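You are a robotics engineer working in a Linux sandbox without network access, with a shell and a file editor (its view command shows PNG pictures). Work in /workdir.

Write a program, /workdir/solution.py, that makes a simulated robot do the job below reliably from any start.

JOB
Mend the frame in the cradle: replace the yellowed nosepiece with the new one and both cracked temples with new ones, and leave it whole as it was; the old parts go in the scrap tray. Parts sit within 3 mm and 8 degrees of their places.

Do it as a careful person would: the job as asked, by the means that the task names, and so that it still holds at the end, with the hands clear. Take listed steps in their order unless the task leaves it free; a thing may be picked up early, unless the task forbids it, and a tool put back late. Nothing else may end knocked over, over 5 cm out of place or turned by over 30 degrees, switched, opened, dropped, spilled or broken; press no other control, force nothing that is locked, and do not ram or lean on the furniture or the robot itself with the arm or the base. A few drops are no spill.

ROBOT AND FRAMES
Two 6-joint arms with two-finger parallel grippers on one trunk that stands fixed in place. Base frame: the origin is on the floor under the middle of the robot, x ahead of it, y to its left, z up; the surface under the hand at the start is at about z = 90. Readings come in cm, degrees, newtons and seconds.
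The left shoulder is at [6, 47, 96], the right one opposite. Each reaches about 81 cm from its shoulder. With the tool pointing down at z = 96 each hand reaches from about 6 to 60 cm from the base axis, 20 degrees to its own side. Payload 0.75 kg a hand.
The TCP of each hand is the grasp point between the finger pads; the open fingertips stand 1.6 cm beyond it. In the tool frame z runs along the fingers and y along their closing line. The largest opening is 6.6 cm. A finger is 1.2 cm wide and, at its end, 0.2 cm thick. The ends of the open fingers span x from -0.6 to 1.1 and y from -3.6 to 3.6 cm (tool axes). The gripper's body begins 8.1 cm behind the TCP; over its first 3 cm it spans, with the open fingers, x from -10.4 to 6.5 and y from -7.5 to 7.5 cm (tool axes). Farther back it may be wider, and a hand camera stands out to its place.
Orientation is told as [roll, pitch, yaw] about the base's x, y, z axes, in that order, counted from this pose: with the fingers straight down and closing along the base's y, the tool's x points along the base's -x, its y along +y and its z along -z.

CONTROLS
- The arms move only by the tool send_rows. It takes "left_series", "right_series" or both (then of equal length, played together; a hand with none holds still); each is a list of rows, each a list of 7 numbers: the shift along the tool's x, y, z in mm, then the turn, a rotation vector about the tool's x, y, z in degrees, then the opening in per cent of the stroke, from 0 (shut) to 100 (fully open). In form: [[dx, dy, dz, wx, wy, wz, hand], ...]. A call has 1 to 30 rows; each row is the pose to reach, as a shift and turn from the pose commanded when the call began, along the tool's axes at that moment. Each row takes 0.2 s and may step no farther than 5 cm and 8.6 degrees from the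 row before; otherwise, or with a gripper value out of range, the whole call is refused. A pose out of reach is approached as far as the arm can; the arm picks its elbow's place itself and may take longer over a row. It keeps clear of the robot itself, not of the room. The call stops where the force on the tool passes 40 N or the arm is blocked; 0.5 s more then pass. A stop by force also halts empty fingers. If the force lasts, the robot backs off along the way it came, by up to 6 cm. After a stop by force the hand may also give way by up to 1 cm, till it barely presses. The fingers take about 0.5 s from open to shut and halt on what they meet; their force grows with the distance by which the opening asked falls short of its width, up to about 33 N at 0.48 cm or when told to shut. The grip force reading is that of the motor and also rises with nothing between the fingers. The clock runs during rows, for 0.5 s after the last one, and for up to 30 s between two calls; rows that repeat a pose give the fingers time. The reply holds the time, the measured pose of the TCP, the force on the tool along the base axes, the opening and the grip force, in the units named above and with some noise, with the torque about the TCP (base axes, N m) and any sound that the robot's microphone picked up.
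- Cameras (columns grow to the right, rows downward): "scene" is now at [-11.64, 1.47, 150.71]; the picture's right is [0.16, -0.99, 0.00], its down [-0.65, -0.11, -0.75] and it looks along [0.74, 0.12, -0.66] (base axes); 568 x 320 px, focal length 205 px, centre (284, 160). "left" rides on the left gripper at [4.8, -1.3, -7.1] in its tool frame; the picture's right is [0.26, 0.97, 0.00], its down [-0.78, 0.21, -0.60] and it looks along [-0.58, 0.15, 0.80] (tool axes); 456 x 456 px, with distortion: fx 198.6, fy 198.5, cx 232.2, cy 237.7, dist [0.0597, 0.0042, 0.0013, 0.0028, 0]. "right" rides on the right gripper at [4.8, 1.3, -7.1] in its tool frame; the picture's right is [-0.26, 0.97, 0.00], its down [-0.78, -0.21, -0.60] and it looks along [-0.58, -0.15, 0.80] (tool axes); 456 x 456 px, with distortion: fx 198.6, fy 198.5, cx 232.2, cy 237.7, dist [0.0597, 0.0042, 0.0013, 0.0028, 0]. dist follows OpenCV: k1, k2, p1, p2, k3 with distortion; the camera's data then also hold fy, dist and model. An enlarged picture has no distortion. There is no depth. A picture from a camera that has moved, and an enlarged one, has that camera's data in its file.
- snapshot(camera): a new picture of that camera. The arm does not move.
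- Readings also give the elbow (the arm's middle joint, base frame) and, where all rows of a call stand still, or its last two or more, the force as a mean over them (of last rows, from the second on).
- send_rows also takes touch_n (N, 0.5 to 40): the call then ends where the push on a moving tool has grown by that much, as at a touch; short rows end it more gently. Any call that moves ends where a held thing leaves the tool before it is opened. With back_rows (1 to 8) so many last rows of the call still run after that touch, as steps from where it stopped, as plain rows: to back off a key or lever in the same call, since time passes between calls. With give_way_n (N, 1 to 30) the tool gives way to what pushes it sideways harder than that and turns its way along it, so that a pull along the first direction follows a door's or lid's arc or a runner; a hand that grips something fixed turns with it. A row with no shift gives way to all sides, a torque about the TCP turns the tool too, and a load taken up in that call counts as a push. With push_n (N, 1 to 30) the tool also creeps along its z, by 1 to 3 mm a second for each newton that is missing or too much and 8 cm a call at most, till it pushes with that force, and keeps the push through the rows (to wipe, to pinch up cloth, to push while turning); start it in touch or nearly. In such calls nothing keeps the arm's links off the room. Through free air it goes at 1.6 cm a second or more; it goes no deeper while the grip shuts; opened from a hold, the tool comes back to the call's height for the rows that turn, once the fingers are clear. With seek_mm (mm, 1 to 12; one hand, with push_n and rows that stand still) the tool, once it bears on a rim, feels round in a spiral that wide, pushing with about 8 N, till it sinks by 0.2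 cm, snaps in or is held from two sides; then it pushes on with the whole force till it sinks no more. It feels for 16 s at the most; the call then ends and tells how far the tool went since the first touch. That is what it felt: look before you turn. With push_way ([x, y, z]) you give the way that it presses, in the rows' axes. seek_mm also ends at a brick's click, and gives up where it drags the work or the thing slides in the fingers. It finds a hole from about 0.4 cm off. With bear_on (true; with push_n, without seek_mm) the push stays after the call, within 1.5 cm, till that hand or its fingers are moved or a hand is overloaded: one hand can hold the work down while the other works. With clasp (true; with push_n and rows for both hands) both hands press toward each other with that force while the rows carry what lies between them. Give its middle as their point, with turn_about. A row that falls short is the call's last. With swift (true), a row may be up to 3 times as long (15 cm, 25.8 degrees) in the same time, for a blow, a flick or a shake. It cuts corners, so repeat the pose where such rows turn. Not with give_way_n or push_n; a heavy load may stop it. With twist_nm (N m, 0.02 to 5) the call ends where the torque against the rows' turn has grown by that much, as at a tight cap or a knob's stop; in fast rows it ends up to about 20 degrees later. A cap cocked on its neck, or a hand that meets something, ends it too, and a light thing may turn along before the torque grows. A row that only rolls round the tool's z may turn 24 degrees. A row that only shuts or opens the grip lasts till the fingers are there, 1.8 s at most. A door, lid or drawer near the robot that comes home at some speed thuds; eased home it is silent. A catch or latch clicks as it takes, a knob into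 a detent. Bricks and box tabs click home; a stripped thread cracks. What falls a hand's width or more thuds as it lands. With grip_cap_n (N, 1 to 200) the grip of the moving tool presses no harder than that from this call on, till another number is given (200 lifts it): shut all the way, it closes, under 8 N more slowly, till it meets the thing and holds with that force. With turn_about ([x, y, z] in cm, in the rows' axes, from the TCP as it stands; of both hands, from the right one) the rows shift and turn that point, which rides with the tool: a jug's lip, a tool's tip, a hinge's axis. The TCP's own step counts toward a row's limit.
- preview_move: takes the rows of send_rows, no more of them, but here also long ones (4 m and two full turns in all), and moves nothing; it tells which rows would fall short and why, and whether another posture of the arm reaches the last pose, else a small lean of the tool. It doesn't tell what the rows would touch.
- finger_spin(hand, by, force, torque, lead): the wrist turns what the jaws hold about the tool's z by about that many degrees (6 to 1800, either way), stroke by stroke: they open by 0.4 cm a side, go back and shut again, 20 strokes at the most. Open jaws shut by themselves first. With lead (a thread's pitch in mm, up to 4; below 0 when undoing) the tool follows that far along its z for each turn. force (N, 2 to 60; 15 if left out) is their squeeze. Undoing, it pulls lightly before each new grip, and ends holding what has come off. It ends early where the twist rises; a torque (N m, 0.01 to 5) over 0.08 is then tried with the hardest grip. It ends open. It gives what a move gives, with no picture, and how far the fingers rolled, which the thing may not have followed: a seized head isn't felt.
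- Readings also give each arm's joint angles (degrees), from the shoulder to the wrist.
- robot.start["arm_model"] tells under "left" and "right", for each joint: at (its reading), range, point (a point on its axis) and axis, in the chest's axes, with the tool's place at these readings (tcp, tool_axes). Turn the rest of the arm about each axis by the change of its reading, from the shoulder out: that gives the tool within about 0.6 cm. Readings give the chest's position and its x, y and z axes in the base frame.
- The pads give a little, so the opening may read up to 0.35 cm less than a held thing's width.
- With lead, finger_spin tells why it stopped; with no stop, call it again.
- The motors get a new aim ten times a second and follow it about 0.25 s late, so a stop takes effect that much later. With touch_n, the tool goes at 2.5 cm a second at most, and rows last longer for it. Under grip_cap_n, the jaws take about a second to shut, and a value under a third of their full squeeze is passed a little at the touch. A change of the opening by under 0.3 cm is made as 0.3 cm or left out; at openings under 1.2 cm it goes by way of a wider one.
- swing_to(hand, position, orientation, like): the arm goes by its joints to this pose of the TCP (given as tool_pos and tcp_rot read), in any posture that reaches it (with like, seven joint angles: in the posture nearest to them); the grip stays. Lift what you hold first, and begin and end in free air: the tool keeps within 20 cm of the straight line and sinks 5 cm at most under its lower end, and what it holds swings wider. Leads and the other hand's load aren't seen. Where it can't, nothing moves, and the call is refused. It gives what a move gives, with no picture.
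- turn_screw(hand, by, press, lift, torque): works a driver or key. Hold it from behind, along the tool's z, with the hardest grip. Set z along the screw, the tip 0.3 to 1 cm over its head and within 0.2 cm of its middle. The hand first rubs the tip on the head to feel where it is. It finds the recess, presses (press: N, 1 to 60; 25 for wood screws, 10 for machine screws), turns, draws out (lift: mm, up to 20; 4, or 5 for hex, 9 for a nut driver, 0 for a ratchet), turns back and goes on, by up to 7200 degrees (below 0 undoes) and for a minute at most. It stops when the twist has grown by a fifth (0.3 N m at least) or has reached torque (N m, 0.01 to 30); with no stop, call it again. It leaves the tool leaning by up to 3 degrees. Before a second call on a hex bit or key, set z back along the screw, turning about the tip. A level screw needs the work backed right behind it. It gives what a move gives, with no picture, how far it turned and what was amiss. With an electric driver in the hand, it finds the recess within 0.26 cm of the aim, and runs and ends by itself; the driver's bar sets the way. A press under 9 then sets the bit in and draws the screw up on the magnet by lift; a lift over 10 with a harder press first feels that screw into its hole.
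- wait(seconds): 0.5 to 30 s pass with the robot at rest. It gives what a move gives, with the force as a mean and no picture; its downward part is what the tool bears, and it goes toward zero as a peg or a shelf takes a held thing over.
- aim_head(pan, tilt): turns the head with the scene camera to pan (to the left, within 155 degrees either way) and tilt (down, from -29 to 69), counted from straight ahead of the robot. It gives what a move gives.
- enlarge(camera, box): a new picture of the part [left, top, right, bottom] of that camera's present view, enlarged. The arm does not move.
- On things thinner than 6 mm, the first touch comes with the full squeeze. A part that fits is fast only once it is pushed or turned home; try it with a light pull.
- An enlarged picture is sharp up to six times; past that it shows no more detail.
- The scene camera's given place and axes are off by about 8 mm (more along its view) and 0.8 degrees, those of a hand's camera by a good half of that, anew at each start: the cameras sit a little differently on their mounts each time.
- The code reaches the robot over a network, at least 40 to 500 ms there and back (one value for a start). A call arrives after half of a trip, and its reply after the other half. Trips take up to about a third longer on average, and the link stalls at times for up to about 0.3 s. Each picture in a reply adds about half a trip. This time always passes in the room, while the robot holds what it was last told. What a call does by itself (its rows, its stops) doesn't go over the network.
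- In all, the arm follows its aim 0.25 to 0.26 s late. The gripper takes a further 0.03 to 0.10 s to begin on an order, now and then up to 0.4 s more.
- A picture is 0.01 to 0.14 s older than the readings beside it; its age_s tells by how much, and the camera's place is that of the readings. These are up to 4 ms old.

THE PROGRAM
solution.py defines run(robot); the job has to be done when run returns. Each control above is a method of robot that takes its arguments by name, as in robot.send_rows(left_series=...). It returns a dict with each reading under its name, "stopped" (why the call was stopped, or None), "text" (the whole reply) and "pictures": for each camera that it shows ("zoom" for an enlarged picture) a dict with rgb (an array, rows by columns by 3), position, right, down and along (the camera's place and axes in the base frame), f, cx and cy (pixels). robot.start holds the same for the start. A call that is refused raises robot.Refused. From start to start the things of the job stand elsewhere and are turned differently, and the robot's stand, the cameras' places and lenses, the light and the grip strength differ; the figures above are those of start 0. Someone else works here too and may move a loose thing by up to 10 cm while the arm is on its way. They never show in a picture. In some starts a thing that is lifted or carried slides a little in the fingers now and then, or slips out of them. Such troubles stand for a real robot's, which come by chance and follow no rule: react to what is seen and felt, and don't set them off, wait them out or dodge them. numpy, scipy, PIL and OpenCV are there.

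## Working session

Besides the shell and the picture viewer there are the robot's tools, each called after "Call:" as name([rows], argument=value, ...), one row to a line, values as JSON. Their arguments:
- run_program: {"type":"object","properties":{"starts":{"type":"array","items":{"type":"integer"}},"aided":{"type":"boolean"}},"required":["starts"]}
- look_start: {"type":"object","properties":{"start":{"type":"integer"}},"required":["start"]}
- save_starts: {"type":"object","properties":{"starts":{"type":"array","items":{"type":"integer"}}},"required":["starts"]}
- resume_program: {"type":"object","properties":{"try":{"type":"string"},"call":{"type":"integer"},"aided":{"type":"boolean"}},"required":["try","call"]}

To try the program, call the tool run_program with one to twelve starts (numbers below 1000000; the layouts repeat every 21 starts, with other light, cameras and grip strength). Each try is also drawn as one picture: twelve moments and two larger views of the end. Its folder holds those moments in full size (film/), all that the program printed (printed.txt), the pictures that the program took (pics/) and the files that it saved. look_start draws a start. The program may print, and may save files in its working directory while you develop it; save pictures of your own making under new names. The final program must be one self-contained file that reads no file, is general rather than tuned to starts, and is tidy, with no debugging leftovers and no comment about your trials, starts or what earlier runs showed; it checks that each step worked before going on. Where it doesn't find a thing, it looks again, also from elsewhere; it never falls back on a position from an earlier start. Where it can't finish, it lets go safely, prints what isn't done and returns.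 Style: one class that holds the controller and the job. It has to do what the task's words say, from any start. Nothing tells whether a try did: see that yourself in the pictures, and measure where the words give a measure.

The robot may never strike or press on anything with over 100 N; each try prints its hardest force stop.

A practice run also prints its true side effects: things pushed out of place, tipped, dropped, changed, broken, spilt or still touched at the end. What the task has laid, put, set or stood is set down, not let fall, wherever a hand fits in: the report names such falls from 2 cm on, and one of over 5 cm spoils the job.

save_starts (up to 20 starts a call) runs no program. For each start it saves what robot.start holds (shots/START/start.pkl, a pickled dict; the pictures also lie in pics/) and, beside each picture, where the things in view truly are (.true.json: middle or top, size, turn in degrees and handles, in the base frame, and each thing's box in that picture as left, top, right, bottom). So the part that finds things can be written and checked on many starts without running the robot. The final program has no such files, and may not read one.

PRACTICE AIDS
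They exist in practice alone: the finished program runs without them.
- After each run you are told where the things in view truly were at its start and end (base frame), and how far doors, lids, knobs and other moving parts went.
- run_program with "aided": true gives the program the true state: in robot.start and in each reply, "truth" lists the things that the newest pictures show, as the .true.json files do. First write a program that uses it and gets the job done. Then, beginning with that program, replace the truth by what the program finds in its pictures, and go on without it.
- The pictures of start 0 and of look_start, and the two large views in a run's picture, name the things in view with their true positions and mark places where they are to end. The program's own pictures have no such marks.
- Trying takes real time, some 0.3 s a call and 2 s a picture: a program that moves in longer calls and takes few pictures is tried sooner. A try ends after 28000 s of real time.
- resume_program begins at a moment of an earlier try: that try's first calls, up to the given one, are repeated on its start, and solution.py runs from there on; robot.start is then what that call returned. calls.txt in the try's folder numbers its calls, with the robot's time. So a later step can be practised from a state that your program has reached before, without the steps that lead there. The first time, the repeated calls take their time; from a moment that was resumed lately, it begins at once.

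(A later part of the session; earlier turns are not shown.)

Call:
run_program(starts=[181,183,169,187,193,194,195,196,197,198,199,200])

```text
start 181: the program ran to its end; ended at 567 s after 371 calls; force stops 0; side effects: none; picture: runs/055_start181/film.png
truly, at the start (base frame, cm): glasses front middle [40.0, -1.0, 91.8], turned -90.0 degrees; new nosepiece middle [28.6, -4.8, 90.6], turned 22.0 degrees; new temple middle [44.5, -14.2, 97.9], turned -70.0 degrees; new temple middle [46.2, -18.7, 97.9], turned -70.0 degrees; cracked temple middle [39.9, 5.4, 98.9], turned -90.0 degrees; scrap tray top [39.5, 17.5, 90.4], turned -90.0 degrees; scrap tray middle [39.5, 17.5, 91.7], turned -90.0 degrees; optical screwdriver middle [54.7, 17.4, 90.5], turned -84.0 degrees; spares board middle [42.0, -17.7, 91.7], turned -70.0 degrees; right bench top drawer middle [41.6, -2.0, 77.3], slid to -0.0 (shut 0.0, open 29.0); black glasses case lid middle [57.0, 36.0, 94.6], turned to -0.0 degrees (shut 0.0, open 105.0); nose pad pliers middle [64.7, 8.1, 90.5], turned 80.0 degrees; glasses case middle [57.0, 36.0, 91.4], turned -90.0 degrees
truly, at the end (base frame, cm): glasses front middle [40.0, -1.0, 91.8], turned -91.0 degrees; new nosepiece middle [40.2, -1.0, 92.6], turned -91.0 degrees; new temple middle [40.0, 5.4, 98.9], turned -90.0 degrees; new temple middle [39.7, -7.3, 98.9], turned -91.0 degrees; yellowed nosepiece middle [39.7, 17.4, 91.7], turned 124.0 degrees; cracked temple middle [39.5, 17.7, 90.6], turned 149.0 degrees; cracked temple middle [39.8, 17.7, 91.1], turned -148.0 degrees; scrap tray top [39.6, 17.4, 90.4], turned -90.0 degrees; scrap tray middle [39.6, 17.4, 91.7], turned -90.0 degrees; spares board middle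 [42.1, -17.8, 91.7], turned -70.0 degrees; black glasses case lid middle [57.0, 36.0, 94.6], turned to -0.0 degrees (shut 0.0, open 105.0); glasses case middle [57.0, 36.0, 91.4], turned -90.0 degrees; glasses middle [54.0, 57.4, 92.1], turned -84.0 degrees; optical screwdriver middle [54.7, 17.4, 90.5], turned -84.0 degrees
truly, parts that move: right bench top drawer slides from 0 (shut) to 290 (open) mm: -0 at the start, -0 to -0 on the way, -0 at the end; black glasses case lid turns from 0 (shut) to 105 (open) degrees: -0 at the start, -0 to -0 on the way, -0 at the end; blue round glasses left temple turns from 85 (shut) to 0 (open) degrees: 0 at the start, 0 to 0 on the way, 0 at the end; right bench third drawer slides from 0 (shut) to 290 (open) mm: 0 at the start, 0 to 0 on the way, 0 at the end; nose pad pliers arm turns from 0 (shut) to 25 (open) degrees: -0 at the start, -0 to -0 on the way, -0 at the end; black round glasses right temple turns from 85 (shut) to 0 (open) degrees: 0 at the start, 0 to 0 on the way, 0 at the end; blue round glasses right temple turns from 85 (shut) to 0 (open) degrees: 0 at the start, 0 to 0 on the way, 0 at the end

start 183: the program ran to its end; ended at 629 s after 388 calls; force stops 0; side effects: none; picture: runs/055_start183/film.png
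truly, at the start (base frame, cm): glasses front middle [40.0, -1.0, 91.8], turned -90.0 degrees; new nosepiece middle [50.2, -11.6, 90.6], turned 72.0 degrees; new temple middle [39.1, -15.0, 97.9], turned -83.0 degrees; new temple middle [39.7, -19.8, 97.9], turned -83.0 degrees; yellowed nosepiece middle [40.2, -1.0, 92.6], turned -90.0 degrees; cracked temple middle [39.9, 5.4, 98.9], turned -90.0 degrees; cracked temple middle [39.9, -7.3, 98.9], turned -90.0 degrees; scrap tray top [39.5, 17.5, 90.4], turned -90.0 degrees; scrap tray middle [39.5, 17.5, 91.7], turned -90.0 degrees; optical screwdriver middle [54.7, 17.4, 90.5], turned -84.0 degrees; spares board middle [35.9, -17.9, 91.7], turned -83.0 degrees; right bench top drawer middle [41.6, -2.0, 77.3], slid to -0.0 (shut 0.0, open 29.0); blue round glasses left temple middle [55.4, -14.5, 92.9], turned to 0.0 degrees (shut 85.0, open 0.0); black glasses case lid middle [57.0, 36.0, 94.6], turned to -0.0 degrees (shut 0.0, open 105.0); nose pad pliers middle [64.7, 8.1, 90.5], turned 80.0 degrees; glasses case middle [57.0, 36.0, 91.4], turned -90.0 degrees
truly, at the end (base frame, cm): glasses front middle [40.0, -0.9, 91.8], turned -91.0 degrees; new nosepiece middle [40.1, -0.9, 92.6], turned -91.0 degrees; new temple middle [39.9, 5.4, 98.9], turned -91.0 degrees; new temple middle [39.8, -7.3, 98.9], turned -90.0 degrees; yellowed nosepiece middle [39.4, 16.9, 91.5], turned 81.0 degrees; cracked temple middle [39.8, 17.0, 90.6], turned 121.0 degrees; cracked temple middle [39.2, 19.4, 90.9], turned -138.0 degrees; scrap tray top [39.4, 16.9, 90.4], turned -90.0 degrees; spares board middle [35.9, -17.8, 91.7], turned -82.0 degrees; scrap tray middle [39.4, 16.9, 91.7], turned -90.0 degrees; black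 glasses case lid middle [57.0, 36.0, 94.6], turned to -0.0 degrees (shut 0.0, open 105.0); glasses case middle [57.0, 36.0, 91.4], turned -90.0 degrees; glasses middle [54.0, 57.4, 92.1], turned -84.0 degrees; optical screwdriver middle [54.7, 17.4, 90.5], turned -84.0 degrees; blue round glasses left temple middle [55.4, -14.5, 92.9], turned to 0.0 degrees (shut 85.0, open 0.0)
truly, parts that move: right bench top drawer slides from 0 (shut) to 290 (open) mm: -0 at the start, -0 to -0 on the way, -0 at the end; blue round glasses left temple turns from 85 (shut) to 0 (open) degrees: 0 at the start, 0 to 0 on the way, 0 at the end; black glasses case lid turns from 0 (shut) to 105 (open) degrees: -0 at the start, -0 to -0 on the way, -0 at the end; nose pad pliers arm turns from 0 (shut) to 25 (open) degrees: -0 at the start, -0 to -0 on the way, -0 at the end; right bench third drawer slides from 0 (shut) to 290 (open) mm: 0 at the start, 0 to 0 on the way, 0 at the end; blue round glasses right temple turns from 85 (shut) to 0 (open) degrees: 0 at the start, 0 to 0 on the way, 0 at the end; black round glasses right temple turns from 85 (shut) to 0 (open) degrees: 0 at the start, 0 to 0 on the way, 0 at the end; frame warmer mode dial turns from 0 (shut) to 100 (open) degrees: 0 at the start, 0 to 0 on the way, 0 at the end

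start 169: the program ran to its end; ended at 569 s after 374 calls; force stops 0; side effects: none; picture: runs/055_start169/film.png
truly, at the start (base frame, cm): glasses front middle [40.0, -1.0, 91.8], turned -90.0 degrees; new nosepiece middle [50.3, -10.8, 90.6], turned 49.0 degrees; new temple middle [37.8, -19.0, 97.9], turned -79.0 degrees; new temple middle [38.7, -23.7, 97.9], turned -79.0 degrees; yellowed nosepiece middle [40.2, -1.0, 92.6], turned -90.0 degrees; cracked temple middle [39.9, 5.4, 98.9], turned -90.0 degrees; cracked temple middle [39.9, -7.3, 98.9], turned -90.0 degrees; scrap tray top [39.5, 17.5, 90.4], turned -90.0 degrees; spares board middle [34.7, -22.0, 91.7], turned -79.0 degrees; scrap tray middle [39.5, 17.5, 91.7], turned -90.0 degrees; blue round glasses left temple middle [55.4, -14.5, 92.9], turned to 0.0 degrees (shut 85.0, open 0.0); optical screwdriver middle [54.7, 17.4, 90.5], turned -84.0 degrees; glasses middle [62.0, -22.0, 92.5], turned 0.0 degrees; job tray middle [62.0, -14.0, 92.1], turned 0.0 degrees; right bench top drawer middle [41.6, -2.0, 77.3], slid to -0.0 (shut 0.0, open 29.0); blue round glasses right temple middle [68.6, -14.5, 92.9], turned to 0.0 degrees (shut 85.0, open 0.0)
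truly, at the end (base frame, cm): glasses front middle [40.0, -1.1, 91.8], turned -89.0 degrees; new nosepiece middle [40.1, -1.1, 92.6], turned -89.0 degrees; new temple middle [39.7, 5.3, 98.9], turned -89.0 degrees; new temple middle [40.0, -7.4, 98.9], turned -90.0 degrees; yellowed nosepiece middle [42.7, 18.3, 91.1], turned -97.0 degrees; cracked temple middle [39.0, 18.1, 90.6], turned 70.0 degrees; cracked temple middle [39.2, 17.9, 90.9], turned 55.0 degrees; scrap tray top [39.5, 18.0, 90.4], turned -89.0 degrees; spares board middle [34.7, -22.1, 91.7], turned -80.0 degrees; scrap tray middle [39.5, 18.0, 91.7], turned -89.0 degrees; black glasses case lid middle [57.0, 36.0, 94.6], turned to -0.0 degrees (shut 0.0, open 105.0); glasses case middle [57.0, 36.0, 91.4], turned -90.0 degrees; glasses middle [54.0, 57.4, 92.1], turned -84.0 degrees
truly, parts that move: blue round glasses left temple turns from 85 (shut) to 0 (open) degrees: 0 at the start, 0 to 0 on the way, 0 at the end; right bench top drawer slides from 0 (shut) to 290 (open) mm: -0 at the start, -0 to -0 on the way, -0 at the end; blue round glasses right temple turns from 85 (shut) to 0 (open) degrees: 0 at the start, 0 to 0 on the way, 0 at the end; black glasses case lid turns from 0 (shut) to 105 (open) degrees: -0 at the start, -0 to -0 on the way, -0 at the end; right bench third drawer slides from 0 (shut) to 290 (open) mm: 0 at the start, 0 to 0 on the way, 0 at the end; nose pad pliers arm turns from 0 (shut) to 25 (open) degrees: -0 at the start, -0 to -0 on the way, -0 at the end; frame warmer mode dial turns from 0 (shut) to 100 (open) degrees: 0 at the start, 0 to 0 on the way, 0 at the end; black round glasses right temple turns from 85 (shut) to 0 (open) degrees: 0 at the start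, 0 to 0 on the way, 0 at the end

start 187: the program ran to its end; ended at 612 s after 365 calls; force stops 0; side effects: none; picture: runs/055_start187/film.png
truly, at the start (base frame, cm): glasses front middle [40.0, 9.0, 91.8], turned -90.0 degrees; new nosepiece middle [49.5, 4.2, 90.6], turned 10.0 degrees; new temple middle [40.2, -10.1, 97.9], turned -98.0 degrees; new temple middle [39.6, -14.9, 97.9], turned -98.0 degrees; yellowed nosepiece middle [40.2, 9.0, 92.6], turned -90.0 degrees; cracked temple middle [39.9, 15.3, 98.9], turned -90.0 degrees; cracked temple middle [39.9, 2.6, 98.9], turned -90.0 degrees; scrap tray top [39.5, 27.5, 90.4], turned -90.0 degrees; scrap tray middle [39.5, 27.5, 91.7], turned -90.0 degrees; spares board middle [36.4, -12.0, 91.7], turned -98.0 degrees; optical screwdriver middle [54.7, 27.4, 90.5], turned -84.0 degrees; black glasses case lid middle [57.0, 46.0, 94.6], turned to -0.0 degrees (shut 0.0, open 105.0); blue round glasses left temple middle [55.4, -4.5, 92.9], turned to 0.0 degrees (shut 85.0, open 0.0); glasses case middle [57.0, 46.0, 91.4], turned -90.0 degrees; nose pad pliers middle [64.7, 18.1, 90.5], turned 80.0 degrees; glasses middle [62.0, -12.0, 92.5], turned 0.0 degrees
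truly, at the end (base frame, cm): glasses front middle [40.1, 8.9, 91.8], turned -90.0 degrees; new nosepiece middle [40.2, 8.9, 92.6], turned -89.0 degrees; new temple middle [39.9, 15.3, 98.9], turned -90.0 degrees; new temple middle [39.9, 2.6, 98.9], turned -91.0 degrees; yellowed nosepiece middle [39.7, 27.4, 91.1], turned 89.0 degrees; cracked temple middle [40.0, 27.0, 90.6], turned -111.0 degrees; cracked temple middle [39.8, 30.0, 90.9], turned -137.0 degrees; scrap tray top [39.7, 27.2, 90.4], turned -90.0 degrees; scrap tray middle [39.7, 27.2, 91.7], turned -90.0 degrees; spares board middle [36.3, -11.9, 91.7], turned -98.0 degrees; black glasses case lid middle [57.0, 46.0, 94.6], turned to -0.0 degrees (shut 0.0, open 105.0); optical screwdriver middle [54.7, 27.4, 90.5], turned -84.0 degrees; glasses case middle [57.0, 46.0, 91.4], turned -90.0 degrees
truly, parts that move: black glasses case lid turns from 0 (shut) to 105 (open) degrees: -0 at the start, -0 to -0 on the way, -0 at the end; blue round glasses left temple turns from 85 (shut) to 0 (open) degrees: 0 at the start, 0 to 0 on the way, 0 at the end; right bench top drawer slides from 0 (shut) to 290 (open) mm: -0 at the start, -0 to -0 on the way, -0 at the end; right bench third drawer slides from 0 (shut) to 290 (open) mm: 0 at the start, 0 to 0 on the way, 0 at the end; blue round glasses right temple turns from 85 (shut) to 0 (open) degrees: 0 at the start, 0 to 0 on the way, 0 at the end; nose pad pliers arm turns from 0 (shut) to 25 (open) degrees: -0 at the start, -0 to -0 on the way, -0 at the end

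start 193: the program ran to its end; ended at 502 s after 350 calls; force stops 0; side effects: none; picture: runs/055_start193/film.png
truly, at the start (base frame, cm): glasses front middle [40.0, 19.0, 91.8], turned -90.0 degrees; new nosepiece middle [29.2, 7.8, 90.6], turned 122.0 degrees; new temple middle [43.6, 5.4, 97.9], turned -81.0 degrees; yellowed nosepiece middle [40.2, 19.0, 92.6], turned -90.0 degrees; cracked temple middle [39.9, 25.4, 98.9], turned -90.0 degrees; cracked temple middle [39.9, 12.7, 98.9], turned -90.0 degrees; scrap tray top [39.5, 37.5, 90.4], turned -90.0 degrees; scrap tray middle [39.5, 37.5, 91.7], turned -90.0 degrees; optical screwdriver middle [54.7, 37.4, 90.5], turned -84.0 degrees; black glasses case lid middle [57.0, 56.0, 94.6], turned to -0.0 degrees (shut 0.0, open 105.0); glasses case middle [57.0, 56.0, 91.4], turned -90.0 degrees; nose pad pliers middle [64.7, 28.1, 90.5], turned 80.0 degrees; nose pad pliers arm middle [66.7, 27.4, 90.5], turned to -0.0 degrees (shut 0.0, open 25.0); right bench top drawer middle [41.6, 18.0, 77.3], slid to -0.0 (shut 0.0, open 29.0); spares board middle [40.5, 2.5, 91.7], turned -81.0 degrees; frame warmer mode dial middle [73.8, 51.0, 95.8], turned to 0.0 degrees (shut 0.0, open 100.0)
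truly, at the end (base frame, cm): glasses front middle [40.0, 18.9, 91.8], turned -89.0 degrees; new nosepiece middle [40.1, 18.9, 92.6], turned -88.0 degrees; new temple middle [39.7, 25.3, 98.9], turned -88.0 degrees; new temple middle [40.0, 12.6, 98.9], turned -89.0 degrees; yellowed nosepiece middle [39.3, 36.4, 91.4], turned 174.0 degrees; cracked temple middle [38.9, 36.5, 90.6], turned -94.0 degrees; cracked temple middle [39.2, 39.9, 90.9], turned -107.0 degrees; scrap tray top [39.5, 37.5, 90.4], turned -90.0 degrees; scrap tray middle [39.5, 37.5, 91.7], turned -90.0 degrees; optical screwdriver middle [54.7, 37.4, 90.5], turned -84.0 degrees; black glasses case lid middle [57.0, 56.0, 94.6], turned to -0.0 degrees (shut 0.0, open 105.0); glasses case middle [57.0, 56.0, 91.4], turned -90.0 degrees
truly, parts that move: black glasses case lid turns from 0 (shut) to 105 (open) degrees: -0 at the start, -0 to -0 on the way, -0 at the end; nose pad pliers arm turns from 0 (shut) to 25 (open) degrees: -0 at the start, -0 to -0 on the way, -0 at the end; right bench top drawer slides from 0 (shut) to 290 (open) mm: -0 at the start, -0 to -0 on the way, -0 at the end; frame warmer mode dial turns from 0 (shut) to 100 (open) degrees: 0 at the start, 0 to 0 on the way, 0 at the end; blue round glasses left temple turns from 85 (shut) to 0 (open) degrees: 0 at the start, 0 to 0 on the way, 0 at the end; right bench third drawer slides from 0 (shut) to 290 (open) mm: 0 at the start, 0 to 0 on the way, 0 at the end; blue round glasses right temple turns from 85 (shut) to 0 (open) degrees: 0 at the start, 0 to 0 on the way, 0 at the end

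start 194: the program ran to its end; ended at 688 s after 372 calls; force stops 0; side effects: none; picture: runs/055_start194/film.png
truly, at the start (base frame, cm): glasses front middle [40.0, -1.0, 91.8], turned -90.0 degrees; new nosepiece middle [30.0, -17.0, 90.6], turned 85.0 degrees; new temple middle [43.7, -19.7, 97.9], turned -94.0 degrees; new temple middle [43.3, -24.5, 97.9], turned -94.0 degrees; yellowed nosepiece middle [40.1, -1.0, 92.6], turned -90.0 degrees; cracked temple middle [39.9, 5.3, 98.9], turned -90.0 degrees; cracked temple middle [39.9, -7.4, 98.9], turned -90.0 degrees; scrap tray top [39.5, 17.5, 90.4], turned -90.0 degrees; scrap tray middle [39.5, 17.5, 91.7], turned -90.0 degrees; optical screwdriver middle [54.7, 17.4, 90.5], turned -84.0 degrees; right bench top drawer middle [41.6, -2.0, 77.3], slid to -0.0 (shut 0.0, open 29.0); spares board middle [39.9, -21.9, 91.7], turned -94.0 degrees; blue round glasses left temple middle [55.4, -14.5, 92.9], turned to 0.0 degrees (shut 85.0, open 0.0); black glasses case lid middle [57.0, 36.0, 94.6], turned to -0.0 degrees (shut 0.0, open 105.0); nose pad pliers middle [64.7, 8.1, 90.5], turned 80.0 degrees; glasses case middle [57.0, 36.0, 91.4], turned -90.0 degrees
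truly, at the end (base frame, cm): glasses front middle [40.0, -1.1, 91.8], turned -89.0 degrees; new nosepiece middle [40.1, -1.1, 92.6], turned -90.0 degrees; new temple middle [39.8, 5.3, 98.9], turned -90.0 degrees; new temple middle [39.9, -7.4, 98.9], turned -89.0 degrees; yellowed nosepiece middle [39.3, 17.8, 91.4], turned -5.0 degrees; cracked temple middle [39.6, 16.8, 90.6], turned 144.0 degrees; cracked temple middle [39.9, 21.1, 90.6], turned 163.0 degrees; scrap tray top [39.4, 17.2, 90.4], turned -90.0 degrees; spares board middle [39.9, -22.1, 91.7], turned -96.0 degrees; scrap tray middle [39.4, 17.2, 91.7], turned -90.0 degrees; black glasses case lid middle [57.0, 36.0, 94.6], turned to -0.0 degrees (shut 0.0, open 105.0); glasses case middle [57.0, 36.0, 91.4], turned -90.0 degrees; glasses middle [54.0, 57.4, 92.1], turned -84.0 degrees; optical screwdriver middle [54.7, 17.4, 90.5], turned -84.0 degrees
truly, parts that move: right bench top drawer slides from 0 (shut) to 290 (open) mm: -0 at the start, -0 to -0 on the way, -0 at the end; blue round glasses left temple turns from 85 (shut) to 0 (open) degrees: 0 at the start, 0 to 0 on the way, 0 at the end; black glasses case lid turns from 0 (shut) to 105 (open) degrees: -0 at the start, -0 to -0 on the way, -0 at the end; nose pad pliers arm turns from 0 (shut) to 25 (open) degrees: -0 at the start, -0 to -0 on the way, -0 at the end; right bench third drawer slides from 0 (shut) to 290 (open) mm: 0 at the start, 0 to 0 on the way, 0 at the end; blue round glasses right temple turns from 85 (shut) to 0 (open) degrees: 0 at the start, 0 to 0 on the way, 0 at the end; black round glasses right temple turns from 85 (shut) to 0 (open) degrees: 0 at the start, 0 to 0 on the way, 0 at the end; frame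 warmer mode dial turns from 0 (shut) to 100 (open) degrees: 0 at the start, 0 to 0 on the way, 0 at the end

start 195: the program ran to its end; ended at 493 s after 350 calls; force stops 0; side effects: none; picture: runs/055_start195/film.png
truly, at the start (base frame, cm): glasses front middle [45.0, 19.0, 91.8], turned -90.0 degrees; new nosepiece middle [35.3, 17.3, 90.6], turned -32.0 degrees; new temple middle [44.3, 5.3, 97.9], turned -84.0 degrees; new temple middle [44.8, 0.5, 97.9], turned -84.0 degrees; yellowed nosepiece middle [45.2, 19.0, 92.6], turned -90.0 degrees; cracked temple middle [44.9, 25.4, 98.9], turned -90.0 degrees; cracked temple middle [44.9, 12.7, 98.9], turned -90.0 degrees; scrap tray top [44.5, 37.5, 90.4], turned -90.0 degrees; scrap tray middle [44.5, 37.5, 91.7], turned -90.0 degrees; optical screwdriver middle [59.7, 37.4, 90.5], turned -84.0 degrees; black glasses case lid middle [62.0, 56.0, 94.6], turned to -0.0 degrees (shut 0.0, open 105.0); glasses case middle [62.0, 56.0, 91.4], turned -90.0 degrees; nose pad pliers middle [69.7, 28.1, 90.5], turned 80.0 degrees; right bench top drawer middle [46.6, 18.0, 77.3], slid to -0.0 (shut 0.0, open 29.0); nose pad pliers arm middle [71.7, 27.4, 90.5], turned to -0.0 degrees (shut 0.0, open 25.0)
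truly, at the end (base frame, cm): glasses front middle [45.0, 19.0, 91.8], turned -91.0 degrees; new nosepiece middle [45.2, 18.9, 92.6], turned -89.0 degrees; new temple middle [45.0, 25.3, 98.9], turned -90.0 degrees; new temple middle [44.8, 12.6, 98.9], turned -91.0 degrees; yellowed nosepiece middle [44.9, 37.3, 91.3], turned 88.0 degrees; cracked temple middle [44.6, 37.9, 90.6], turned -106.0 degrees; cracked temple middle [44.9, 35.5, 90.9], turned 45.0 degrees; scrap tray top [44.6, 37.3, 90.4], turned -90.0 degrees; scrap tray middle [44.6, 37.3, 91.7], turned -90.0 degrees; optical screwdriver middle [59.7, 37.4, 90.5], turned -84.0 degrees
truly, parts that move: black glasses case lid turns from 0 (shut) to 105 (open) degrees: -0 at the start, -0 to -0 on the way, -0 at the end; right bench top drawer slides from 0 (shut) to 290 (open) mm: -0 at the start, -0 to -0 on the way, -0 at the end; nose pad pliers arm turns from 0 (shut) to 25 (open) degrees: -0 at the start, -0 to -0 on the way, -0 at the end; blue round glasses left temple turns from 85 (shut) to 0 (open) degrees: 0 at the start, 0 to 0 on the way, 0 at the end; right bench third drawer slides from 0 (shut) to 290 (open) mm: 0 at the start, 0 to 0 on the way, 0 at the end; blue round glasses right temple turns from 85 (shut) to 0 (open) degrees: 0 at the start, 0 to 0 on the way, 0 at the end

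start 196: the program ran to its end; ended at 636 s after 369 calls; force stops 0; side effects: none; picture: runs/055_start196/film.png
truly, at the start (base frame, cm): glasses front middle [40.0, 19.0, 91.8], turned -90.0 degrees; new nosepiece middle [41.5, -6.3, 90.6], turned 78.0 degrees; new temple middle [38.6, -1.8, 97.9], turned -90.0 degrees; yellowed nosepiece middle [40.2, 19.0, 92.6], turned -90.0 degrees; cracked temple middle [39.9, 25.4, 98.9], turned -90.0 degrees; cracked temple middle [39.9, 12.7, 98.9], turned -90.0 degrees; scrap tray top [39.5, 37.5, 90.4], turned -90.0 degrees; scrap tray middle [39.5, 37.5, 91.7], turned -90.0 degrees; optical screwdriver middle [54.7, 37.4, 90.5], turned -84.0 degrees; black glasses case lid middle [57.0, 56.0, 94.6], turned to -0.0 degrees (shut 0.0, open 105.0); glasses case middle [57.0, 56.0, 91.4], turned -90.0 degrees; nose pad pliers middle [64.7, 28.1, 90.5], turned 80.0 degrees; nose pad pliers arm middle [66.7, 27.4, 90.5], turned to -0.0 degrees (shut 0.0, open 25.0); right bench top drawer middle [41.6, 18.0, 77.3], slid to -0.0 (shut 0.0, open 29.0); frame warmer mode dial middle [73.8, 51.0, 95.8], turned to 0.0 degrees (shut 0.0, open 100.0)
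truly, at the end (base frame, cm): glasses front middle [40.0, 18.9, 91.8], turned -90.0 degrees; new nosepiece middle [40.2, 18.9, 92.6], turned -90.0 degrees; new temple middle [39.9, 25.3, 98.9], turned -90.0 degrees; new temple middle [39.9, 12.6, 98.9], turned -89.0 degrees; yellowed nosepiece middle [39.2, 37.0, 91.0], turned -89.0 degrees; cracked temple middle [39.5, 37.7, 90.6], turned -104.0 degrees; cracked temple middle [39.7, 39.8, 91.0], turned -107.0 degrees; scrap tray top [39.4, 36.9, 90.4], turned -90.0 degrees; scrap tray middle [39.4, 36.9, 91.7], turned -90.0 degrees; optical screwdriver middle [54.7, 37.4, 90.5], turned -84.0 degrees; black glasses case lid middle [57.0, 56.0, 94.6], turned to -0.0 degrees (shut 0.0, open 105.0); glasses case middle [57.0, 56.0, 91.4], turned -90.0 degrees
truly, parts that move: black glasses case lid turns from 0 (shut) to 105 (open) degrees: -0 at the start, -0 to -0 on the way, -0 at the end; nose pad pliers arm turns from 0 (shut) to 25 (open) degrees: -0 at the start, -0 to -0 on the way, -0 at the end; right bench top drawer slides from 0 (shut) to 290 (open) mm: -0 at the start, -0 to -0 on the way, -0 at the end; frame warmer mode dial turns from 0 (shut) to 100 (open) degrees: 0 at the start, 0 to 0 on the way, 0 at the end; blue round glasses left temple turns from 85 (shut) to 0 (open) degrees: 0 at the start, 0 to 0 on the way, 0 at the end; right bench third drawer slides from 0 (shut) to 290 (open) mm: 0 at the start, 0 to 0 on the way, 0 at the end; blue round glasses right temple turns from 85 (shut) to 0 (open) degrees: 0 at the start, 0 to 0 on the way, 0 at the end; black round glasses right temple turns from 85 (shut) to 0 (open) degrees: 0 at the start, 0 to 0 on the way, 0 at the end

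start 197: the program ran to its end; ended at 496 s after 359 calls; force stops 0; side effects: none; picture: runs/055_start197/film.png
truly, at the start (base frame, cm): glasses front middle [40.0, 9.0, 91.8], turned -90.0 degrees; new temple middle [42.3, -7.7, 97.9], turned -79.0 degrees; new temple middle [43.2, -12.4, 97.9], turned -79.0 degrees; yellowed nosepiece middle [40.2, 9.0, 92.6], turned -90.0 degrees; cracked temple middle [39.9, 15.4, 98.9], turned -90.0 degrees; cracked temple middle [39.9, 2.7, 98.9], turned -90.0 degrees; scrap tray top [39.5, 27.5, 90.4], turned -90.0 degrees; scrap tray middle [39.5, 27.5, 91.7], turned -90.0 degrees; optical screwdriver middle [54.7, 27.4, 90.5], turned -84.0 degrees; black glasses case lid middle [57.0, 46.0, 94.6], turned to -0.0 degrees (shut 0.0, open 105.0); glasses case middle [57.0, 46.0, 91.4], turned -90.0 degrees; nose pad pliers middle [64.7, 18.1, 90.5], turned 80.0 degrees; right bench top drawer middle [41.6, 8.0, 77.3], slid to -0.0 (shut 0.0, open 29.0); nose pad pliers arm middle [66.7, 17.4, 90.5], turned to -0.0 degrees (shut 0.0, open 25.0); blue round glasses left temple middle [55.4, -4.5, 92.9], turned to 0.0 degrees (shut 85.0, open 0.0); spares board middle [39.3, -10.7, 91.7], turned -79.0 degrees
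truly, at the end (base frame, cm): glasses front middle [40.0, 9.1, 91.8], turned -91.0 degrees; new nosepiece middle [40.2, 9.1, 92.6], turned -91.0 degrees; new temple middle [40.0, 15.4, 98.9], turned -92.0 degrees; new temple middle [39.7, 2.7, 98.9], turned -90.0 degrees; yellowed nosepiece middle [39.6, 27.0, 91.1], turned 89.0 degrees; cracked temple middle [39.1, 27.0, 90.6], turned -95.0 degrees; cracked temple middle [40.0, 30.0, 90.9], turned -106.0 degrees; scrap tray top [39.7, 27.2, 90.4], turned -90.0 degrees; scrap tray middle [39.7, 27.2, 91.7], turned -90.0 degrees; black glasses case lid middle [57.0, 46.0, 94.6], turned to -0.0 degrees (shut 0.0, open 105.0); optical screwdriver middle [54.7, 27.4, 90.5], turned -84.0 degrees; spares board middle [39.2, -10.8, 91.7], turned -80.0 degrees; glasses case middle [57.0, 46.0, 91.4], turned -90.0 degrees
truly, parts that move: black glasses case lid turns from 0 (shut) to 105 (open) degrees: -0 at the start, -0 to -0 on the way, -0 at the end; right bench top drawer slides from 0 (shut) to 290 (open) mm: -0 at the start, -0 to -0 on the way, -0 at the end; nose pad pliers arm turns from 0 (shut) to 25 (open) degrees: -0 at the start, -0 to -0 on the way, -0 at the end; blue round glasses left temple turns from 85 (shut) to 0 (open) degrees: 0 at the start, 0 to 0 on the way, 0 at the end; right bench third drawer slides from 0 (shut) to 290 (open) mm: 0 at the start, 0 to 0 on the way, 0 at the end; blue round glasses right temple turns from 85 (shut) to 0 (open) degrees: 0 at the start, 0 to 0 on the way, 0 at the end; frame warmer mode dial turns from 0 (shut) to 100 (open) degrees: 0 at the start, 0 to 0 on the way, 0 at the end

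start 198: the program ran to its end; ended at 659 s after 356 calls; force stops 0; side effects: none; picture: runs/055_start198/film.png
truly, at the start (base frame, cm): glasses front middle [40.0, -1.0, 91.8], turned -90.0 degrees; new temple middle [38.6, -18.6, 97.9], turned -80.0 degrees; new temple middle [39.4, -23.3, 97.9], turned -80.0 degrees; yellowed nosepiece middle [40.1, -1.0, 92.6], turned -90.0 degrees; cracked temple middle [39.9, 5.3, 98.9], turned -90.0 degrees; cracked temple middle [39.9, -7.4, 98.9], turned -90.0 degrees; scrap tray top [39.5, 17.5, 90.4], turned -90.0 degrees; spares board middle [35.5, -21.6, 91.7], turned -80.0 degrees; scrap tray middle [39.5, 17.5, 91.7], turned -90.0 degrees; blue round glasses left temple middle [55.4, -14.5, 92.9], turned to 0.0 degrees (shut 85.0, open 0.0); optical screwdriver middle [54.7, 17.4, 90.5], turned -84.0 degrees; glasses middle [62.0, -22.0, 92.5], turned 0.0 degrees; job tray middle [62.0, -14.0, 92.1], turned 0.0 degrees; right bench top drawer middle [41.6, -2.0, 77.3], slid to -0.0 (shut 0.0, open 29.0); blue round glasses right temple middle [68.6, -14.5, 92.9], turned to 0.0 degrees (shut 85.0, open 0.0); black glasses case lid middle [57.0, 36.0, 94.6], turned to -0.0 degrees (shut 0.0, open 105.0)
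truly, at the end (base frame, cm): glasses front middle [40.0, -0.9, 91.8], turned -90.0 degrees; new nosepiece middle [40.1, -0.9, 92.6], turned -90.0 degrees; new temple middle [39.8, 5.4, 98.9], turned -90.0 degrees; new temple middle [39.9, -7.3, 98.9], turned -90.0 degrees; yellowed nosepiece middle [39.4, 18.1, 91.2], turned -118.0 degrees; cracked temple middle [39.7, 17.6, 90.6], turned 86.0 degrees; cracked temple middle [39.9, 17.2, 91.1], turned 104.0 degrees; scrap tray top [39.5, 17.5, 90.4], turned -91.0 degrees; spares board middle [35.4, -21.8, 91.7], turned -81.0 degrees; scrap tray middle [39.5, 17.5, 91.7], turned -91.0 degrees; black glasses case lid middle [57.0, 36.0, 94.6], turned to -0.0 degrees (shut 0.0, open 105.0); glasses case middle [57.0, 36.0, 91.4], turned -90.0 degrees; glasses middle [54.0, 57.4, 92.1], turned -84.0 degrees; optical screwdriver middle [54.7, 17.4, 90.5], turned -84.0 degrees
truly, parts that move: blue round glasses left temple turns from 85 (shut) to 0 (open) degrees: 0 at the start, 0 to 0 on the way, 0 at the end; right bench top drawer slides from 0 (shut) to 290 (open) mm: -0 at the start, -0 to -0 on the way, -0 at the end; blue round glasses right temple turns from 85 (shut) to 0 (open) degrees: 0 at the start, 0 to 0 on the way, 0 at the end; black glasses case lid turns from 0 (shut) to 105 (open) degrees: -0 at the start, -0 to -0 on the way, -0 at the end; right bench third drawer slides from 0 (shut) to 290 (open) mm: 0 at the start, 0 to 0 on the way, 0 at the end; nose pad pliers arm turns from 0 (shut) to 25 (open) degrees: -0 at the start, -0 to -0 on the way, -0 at the end; frame warmer mode dial turns from 0 (shut) to 100 (open) degrees: 0 at the start, 0 to 0 on the way, 0 at the end

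start 199: the program ran to its end; ended at 569 s after 447 calls; force stops 0; side effects: none; picture: runs/055_start199/film.png
truly, at the start (base frame, cm): glasses front middle [40.0, -1.0, 91.8], turned -90.0 degrees; new nosepiece middle [28.2, -1.5, 90.6], turned -15.0 degrees; new temple middle [43.9, -16.9, 97.9], turned -78.0 degrees; new temple middle [44.9, -21.6, 97.9], turned -78.0 degrees; yellowed nosepiece middle [40.1, -1.0, 92.6], turned -90.0 degrees; cracked temple middle [39.9, 5.3, 98.9], turned -90.0 degrees; cracked temple middle [39.9, -7.4, 98.9], turned -90.0 degrees; scrap tray top [39.5, 17.5, 90.4], turned -90.0 degrees; scrap tray middle [39.5, 17.5, 91.7], turned -90.0 degrees; spares board middle [40.9, -19.9, 91.7], turned -78.0 degrees; blue round glasses left temple middle [55.4, -14.5, 92.9], turned to 0.0 degrees (shut 85.0, open 0.0); optical screwdriver middle [54.7, 17.4, 90.5], turned -84.0 degrees; glasses middle [62.0, -22.0, 92.5], turned 0.0 degrees; job tray middle [62.0, -14.0, 92.1], turned 0.0 degrees; right bench top drawer middle [41.6, -2.0, 77.3], slid to -0.0 (shut 0.0, open 29.0); black glasses case lid middle [57.0, 36.0, 94.6], turned to -0.0 degrees (shut 0.0, open 105.0)
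truly, at the end (base frame, cm): glasses front middle [40.0, -1.0, 91.8], turned -89.0 degrees; new nosepiece middle [40.2, -1.0, 92.6], turned -86.0 degrees; new temple middle [39.7, 5.4, 98.9], turned -89.0 degrees; new temple middle [40.0, -7.3, 98.9], turned -89.0 degrees; yellowed nosepiece middle [39.4, 17.3, 91.6], turned 105.0 degrees; cracked temple middle [40.1, 17.3, 90.6], turned 75.0 degrees; cracked temple middle [39.6, 20.0, 90.9], turned -139.0 degrees; scrap tray top [39.7, 17.3, 90.4], turned -90.0 degrees; spares board middle [40.9, -20.0, 91.7], turned -78.0 degrees; scrap tray middle [39.7, 17.3, 91.7], turned -90.0 degrees; black glasses case lid middle [57.0, 36.0, 94.6], turned to -0.0 degrees (shut 0.0, open 105.0); glasses case middle [57.0, 36.0, 91.4], turned -90.0 degrees; glasses middle [54.0, 57.4, 92.1], turned -84.0 degrees; optical screwdriver middle [54.7, 17.4, 90.5], turned -84.0 degrees
truly, parts that move: blue round glasses left temple turns from 85 (shut) to 0 (open) degrees: 0 at the start, 0 to 0 on the way, 0 at the end; right bench top drawer slides from 0 (shut) to 290 (open) mm: -0 at the start, -0 to -0 on the way, -0 at the end; black glasses case lid turns from 0 (shut) to 105 (open) degrees: -0 at the start, -0 to -0 on the way, -0 at the end; right bench third drawer slides from 0 (shut) to 290 (open) mm: 0 at the start, 0 to 0 on the way, 0 at the end; nose pad pliers arm turns from 0 (shut) to 25 (open) degrees: -0 at the start, -0 to -0 on the way, -0 at the end; blue round glasses right temple turns from 85 (shut) to 0 (open) degrees: 0 at the start, 0 to 0 on the way, 0 at the end; frame warmer mode dial turns from 0 (shut) to 100 (open) degrees: 0 at the start, 0 to 0 on the way, 0 at the end

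start 200: the program ran to its end; ended at 659 s after 367 calls; force stops 0; side effects: none; picture: runs/055_start200/film.png
truly, at the start (base frame, cm): glasses front middle [40.0, -1.0, 91.8], turned -90.0 degrees; new temple middle [40.3, -17.2, 97.9], turned -97.0 degrees; new temple middle [39.7, -22.0, 97.9], turned -97.0 degrees; yellowed nosepiece middle [40.1, -1.0, 92.6], turned -90.0 degrees; cracked temple middle [39.9, 5.3, 98.9], turned -90.0 degrees; cracked temple middle [39.9, -7.4, 98.9], turned -90.0 degrees; scrap tray top [39.5, 17.5, 90.4], turned -90.0 degrees; scrap tray middle [39.5, 17.5, 91.7], turned -90.0 degrees; optical screwdriver middle [54.7, 17.4, 90.5], turned -84.0 degrees; spares board middle [36.5, -19.2, 91.7], turned -97.0 degrees; right bench top drawer middle [41.6, -2.0, 77.3], slid to -0.0 (shut 0.0, open 29.0); blue round glasses left temple middle [55.4, -14.5, 92.9], turned to 0.0 degrees (shut 85.0, open 0.0); black glasses case lid middle [57.0, 36.0, 94.6], turned to -0.0 degrees (shut 0.0, open 105.0); nose pad pliers middle [64.7, 8.1, 90.5], turned 80.0 degrees; glasses case middle [57.0, 36.0, 91.4], turned -90.0 degrees
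truly, at the end (base frame, cm): glasses front middle [39.9, -1.0, 91.8], turned -90.0 degrees; new nosepiece middle [40.1, -1.0, 92.6], turned -90.0 degrees; new temple middle [39.8, 5.4, 98.9], turned -90.0 degrees; new temple middle [39.8, -7.3, 98.9], turned -90.0 degrees; yellowed nosepiece middle [39.4, 18.5, 91.4], turned -5.0 degrees; cracked temple middle [39.9, 18.1, 90.6], turned 85.0 degrees; cracked temple middle [39.5, 15.2, 90.9], turned 74.0 degrees; scrap tray top [39.5, 17.8, 90.4], turned -90.0 degrees; spares board middle [36.5, -19.3, 91.7], turned -98.0 degrees; scrap tray middle [39.5, 17.8, 91.7], turned -90.0 degrees; black glasses case lid middle [57.0, 36.0, 94.6], turned to -0.0 degrees (shut 0.0, open 105.0); glasses case middle [57.0, 36.0, 91.4], turned -90.0 degrees; glasses middle [54.0, 57.4, 92.1], turned -84.0 degrees
truly, parts that move: right bench top drawer slides from 0 (shut) to 290 (open) mm: -0 at the start, -0 to -0 on the way, -0 at the end; blue round glasses left temple turns from 85 (shut) to 0 (open) degrees: 0 at the start, 0 to 0 on the way, 0 at the end; black glasses case lid turns from 0 (shut) to 105 (open) degrees: -0 at the start, -0 to -0 on the way, -0 at the end; right bench third drawer slides from 0 (shut) to 290 (open) mm: 0 at the start, 0 to 0 on the way, 0 at the end; nose pad pliers arm turns from 0 (shut) to 25 (open) degrees: -0 at the start, -0 to -0 on the way, -0 at the end; blue round glasses right temple turns from 85 (shut) to 0 (open) degrees: 0 at the start, 0 to 0 on the way, 0 at the end; black round glasses right temple turns from 85 (shut) to 0 (open) degrees: 0 at the start, 0 to 0 on the way, 0 at the end; frame warmer mode dial turns from 0 (shut) to 100 (open) degrees: 0 at the start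, 0 to 0 on the way, 0 at the end
the right arm has no free way
```

```bash
cd /workdir; cp -r src dev/src_055; python3 dev/rep.py 55 | sed 's/|pull:l,//g; s/ drop/ d/g; s/|pick#[0-9]*//g' | cut -c1-420; grep -n "no free way" -B14 -A8 runs/055_start200/log.txt | cut -c1-140
```

```text
055_start169 lv1.2 g0.74 pop@6 d0.7 lv1.4 g0.66 pop@-19 d0.7 lv1.7 g1.99 pop@14 d0.6 g1.76  aside g1.76  ins(5)#249 snap@-12 g0.31  snap@-12 ins(4)#319 g0.31  snap@-15 ins(4)#369 END 374 calls cpu 48
055_start181 lv1.2 g0.72 pop@-15 d0.8 lv1.4 g0.65 pop@6 d1.0 lv1.9 g1.98 pop@-30 d0.8 g1.79  ins(5)#231 snap@-18 g0.3  snap@-12 ins(4)#302 g0.3  snap@-12 ins(5)#367 END 371 calls cpu 41
055_start183 lv1.3 g0.75 pop@6 d0.6 lv1.3 g0.66 pop@4 d0.5 lv2.0 g1.96 pop@18 d0.3 (no nosepiece#177) g1.69  aside g1.78  ins(4)#248 snap@-18 g0.32  snap@-9 ins(4)#317 g0.32  snap@-12 ins(5)#384 END 388 calls cpu 44
055_start187 lv1.3 g0.81 pop@6 d0.7 lv1.4 g0.67 pop@8 d0.7 lv1.7 g1.96 pop@-22 d0.1 g1.82  aside g1.65  ins(4)#236 snap@-12 g0.81  snap@-6 ins(4)#306 g0.34  snap@-6 ins(4)#360 END 365 calls cpu 49
055_start193 lv1.9 g0.85 pop@8 d0.8 lv1.6 g0.74 pop@-14 d0.8 lv1.6 g1.97 pop@-25 d0.5 g1.78  ins(4)#227 snap@-21 g0.74  snap@-12 ins(4)#297 g0.32  snap@-9 ins(4)#346 END 350 calls cpu 33
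055_start194 lv1.2 g0.74 pop@8 d0.4 lv1.4 g0.67 pop@8 d0.6 lv1.8 g2.0 pop@14 d0.2 g1.66  aside g1.78  ins(7)#247 snap@-12 g0.33  snap@-9 ins(4)#313 g0.33  snap@-9 ins(4)#368 END 372 calls cpu 49
055_start195 lv1.9 g0.86 pop@-17 d0.6 lv1.3 g0.67 pop@6 d0.7 lv1.8 g1.97 pop@-30 d0.2 g1.73  ins(4)#226 snap@-15 g0.3  snap@-9 ins(4)#298 g0.32  snap@-6 ins(4)#346 END 350 calls cpu 34
055_start196 lv1.9 g0.85 pop@8 d0.7 lv1.6 g0.74 pop@8 d1.1 lv1.6 g1.97 pop@-15 d0.3 g1.81  aside g1.74  ins(5)#240 snap@-18 g0.32  snap@-15 ins(4)#311 g0.32  snap@-12 ins(4)#365 END 369 calls cpu 48
055_start197 lv1.3 g0.79 pop@4 d0.5 lv1.4 g0.66 pop@8 d1.1 lv1.7 g1.98 pop@10 d-0.0 g1.76  ins(4)#219 snap@-21 g0.75  snap@-18 ins(4)#303 g0.33  snap@-9 ins(4)#355 END 359 calls cpu 40
055_start198 lv1.2 g0.75 pop@6 d0.5 lv1.4 g0.67 pop@-13 d1.0 lv1.9 g1.97 pop@-24 d0.1 g1.74  aside g1.77  ins(4)#237 snap@-15 g0.32  snap@-12 ins(4)#306 g0.32  snap@-6 ins(4)#352 END 356 calls cpu 47
055_start199 lv1.2 g0.75 pop@6 d0.6 lv1.4 g0.67 pop@6 d0.6 lv1.8 g1.97 pop@10 d0.3 (no nosepiece#172) g1.77  ins(4)#226 snap@-18 g0.32  snap@-6 ins(13)#380 g0.32  snap@-12 ins(5)#443 END 447 calls cpu 45
055_start200 lv1.2 g0.75 pop@6 d0.6 lv1.3 g0.65 pop@8 d1.0 lv1.7 g1.98 pop@-25 [!! the right arm has no free way] d0.4 g1.75  aside g1.78  ins(4)#248 snap@-15 g0.31  snap@-9 ins(4)#315 g0.32  snap@-6 ins(4)#362 END 367 calls cpu 44
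99-    bear 145 left 4 [ 0.01 -0.01  0.  ] [3.9, -4.7, -3.0]
100-    bear 146 right -15 [-0.03 -0.02 -0.06] [0.0, 2.7, 17.7]
101-    bear 147 left 6 [0. 0. 0.] [1.4, -3.6, -7.0]
102-    bear 148 right -18 [-0.03 -0.03 -0.06] [-0.8, -1.8, 19.0]
103-    bear 149 left 8 [ 0.   -0.01  0.  ] [2.9, -4.0, -9.0]
104-    bear 150 right -22 [-0.04 -0.02 -0.07] [2.1, 1.7, 26.1]
105-    bear 151 left 10 [0. 0. 0.] [-2.8, 1.3, -14.1]
106-   >> 152 heard: pop
107-    bear 152 right -25 [-0.02 -0.05 -0.08] [-4.3, -4.1, 24.3]
108-    bear 153 left 12 [ 0.45 -0.33  1.38] [8.5, -8.3, -1.4]
109-    bear 155 right 0 [0.08 0.04 0.02] [-2.7, -3.5, -1.3]
110-  lift off 159 None iou 0.06
111-MARK pull159 call 159 t 322.0 cpu 23
112-  travel 160 right (26.0 -38.0 116.4 | 45 10 -0)
113:!! the right arm has no free way
114-    bear 160 left 0 [-0.1   0.06  0.06] [-1.7, 2.4, -1.2]
115-    bear 162 right 0 [-0.02  0.14  0.14] [2.1, 4.0, 1.1]
116-  travel 165 right (26.0 -38.0 116.4 | 45 10 -0)
117-  travel 166 left (42.1 16.9 98.0 | -98 5 6)
118-  note 168 scrap tray True 0.95 219 (41.92 17.62 89.89 | yaw 1 lean 1)
119-   >> 171 stopped in row 4 (left hand): the force on the tool changed by as much as was asked; the commanded pose now lies on the row's 
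120-  let go 172 yellowed nosepiece tray (41.16 17.55 91.36 | yaw 168 lean 37) low 90.77
121-MARK discard175 call 175 t 356.6 cpu 25
```

```bash
cd /workdir; awk '/MARK pick2[5-9]|MARK pick30/{f=1} /MARK insert380/{exit} f' runs/055_start199/log.txt | grep -v "locate\|bear" | cut -c1-150 | head -50
```

```text
MARK pick265 call 265 t 412.3 cpu 34
  travel 266 right (36.8 4.9 100.7 | 0 54 0)
  travel 268 right (41.7 5.0 99.6 | 0 54 0)
  travel 269 left (44.5 8.5 98.9 | -125 60 -0)
  sight 273 True 0.93 398 w0.05 before [ 0.59 -0.08  2.7 ] now [ 0.54 -0.03  2.69] [ 0.5 -0.7 -0.8]
  sight 278 True 0.87 362 w0.05 before [-0.06 -0.02  1.08] now [-0.05 -0.08  1.13] [-0.5  0.2  0.2]
  sight 283 True 0.90 382 w0.05 before [-0.1  -0.01  0.61] now [-0.06  0.01  0.56] [-0.   0.1  0.1]
  trim 286 [0.08 0.07 0.06] -> [-0.01 -0.02  0.85]
  sight 291 True 0.88 371 w0.05 before [-0.04 -0.12  0.45] now [-0.09 -0.19  0.37] [-0.4 -0.  -0. ]
  trim 299 [0.38 0.25 0.12 0.16 0.21 0.17 0.12 0.05] -> [0.04 0.09 1.09]
  sight 304 True 0.87 368 w0.04 before [0.04 0.14 0.52] now [0.09 0.21 0.56] [-0.  -1.1  0.7]
  trim 313 [0.22 0.1  0.23 0.11 0.1  0.06 0.1  0.1 ] -> [-0.01 -0.17  1.03]
  sight 318 True 0.91 385 w0.06 before [-0.01 -0.03  0.14] now [-0.02  0.    0.12] [-0.5  0.  -0. ]
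  enter 319 False
  sight 324 True 0.88 365 w0.04 before [-0.08  0.09  0.68] now [-0.11  0.03  0.75] [-0.3 -0.3  0.3]
  trim 326 [0.09 0.05] -> [0.05 0.09 1.32]
  sight 331 True 0.89 378 w0.04 before [0.01 0.09 0.37] now [0.04 0.08 0.37] [-0.3 -0.9  0.5]
  trim 335 [0.21 0.13 0.14 0.05] -> [-0.02 -0.02  0.36]
  sight 340 True 0.90 388 w0.07 before [0.12 0.17 0.09] now [0.09 0.16 0.07] [-0.4 -0.9  1.3]
  trim 347 [0.1  0.1  0.15 0.06 0.08 0.08 0.02] -> [0.02 0.06 0.67]
  sight 352 True 0.91 385 w0.07 before [-0.04  0.21 -0.01] now [-0.04  0.16  0.01] [-0.1 -0.9  1.1]
  enter 353 False
  sight 358 True 0.92 392 w0.04 before [-0.09  0.3   1.21] now [-0.1   0.29  1.19] [ 0.6 -0.   0.2]
  trim 362 [0.24 0.1  0.13 0.06] -> [0.05 0.   1.27]
  sight 367 True 0.89 379 w0.12 before [-0.02 -0.16 -0.05] now [-0.02 -0.12 -0.04] [-1.  -0.  -0.2]
  trim 368 [0.01] -> [0.   0.02 0.37]
  sight 373 True 0.86 368 w0.12 before [-0.02 -0.09 -0.15] now [ 0.   -0.03 -0.17] [-1.  0.  0.]
  enter 373 True
   >> 375 heard: snap
  let go 377 new left temple seat (40.93 5.02 92.51 | yaw 0 lean 0) low 91.90
```

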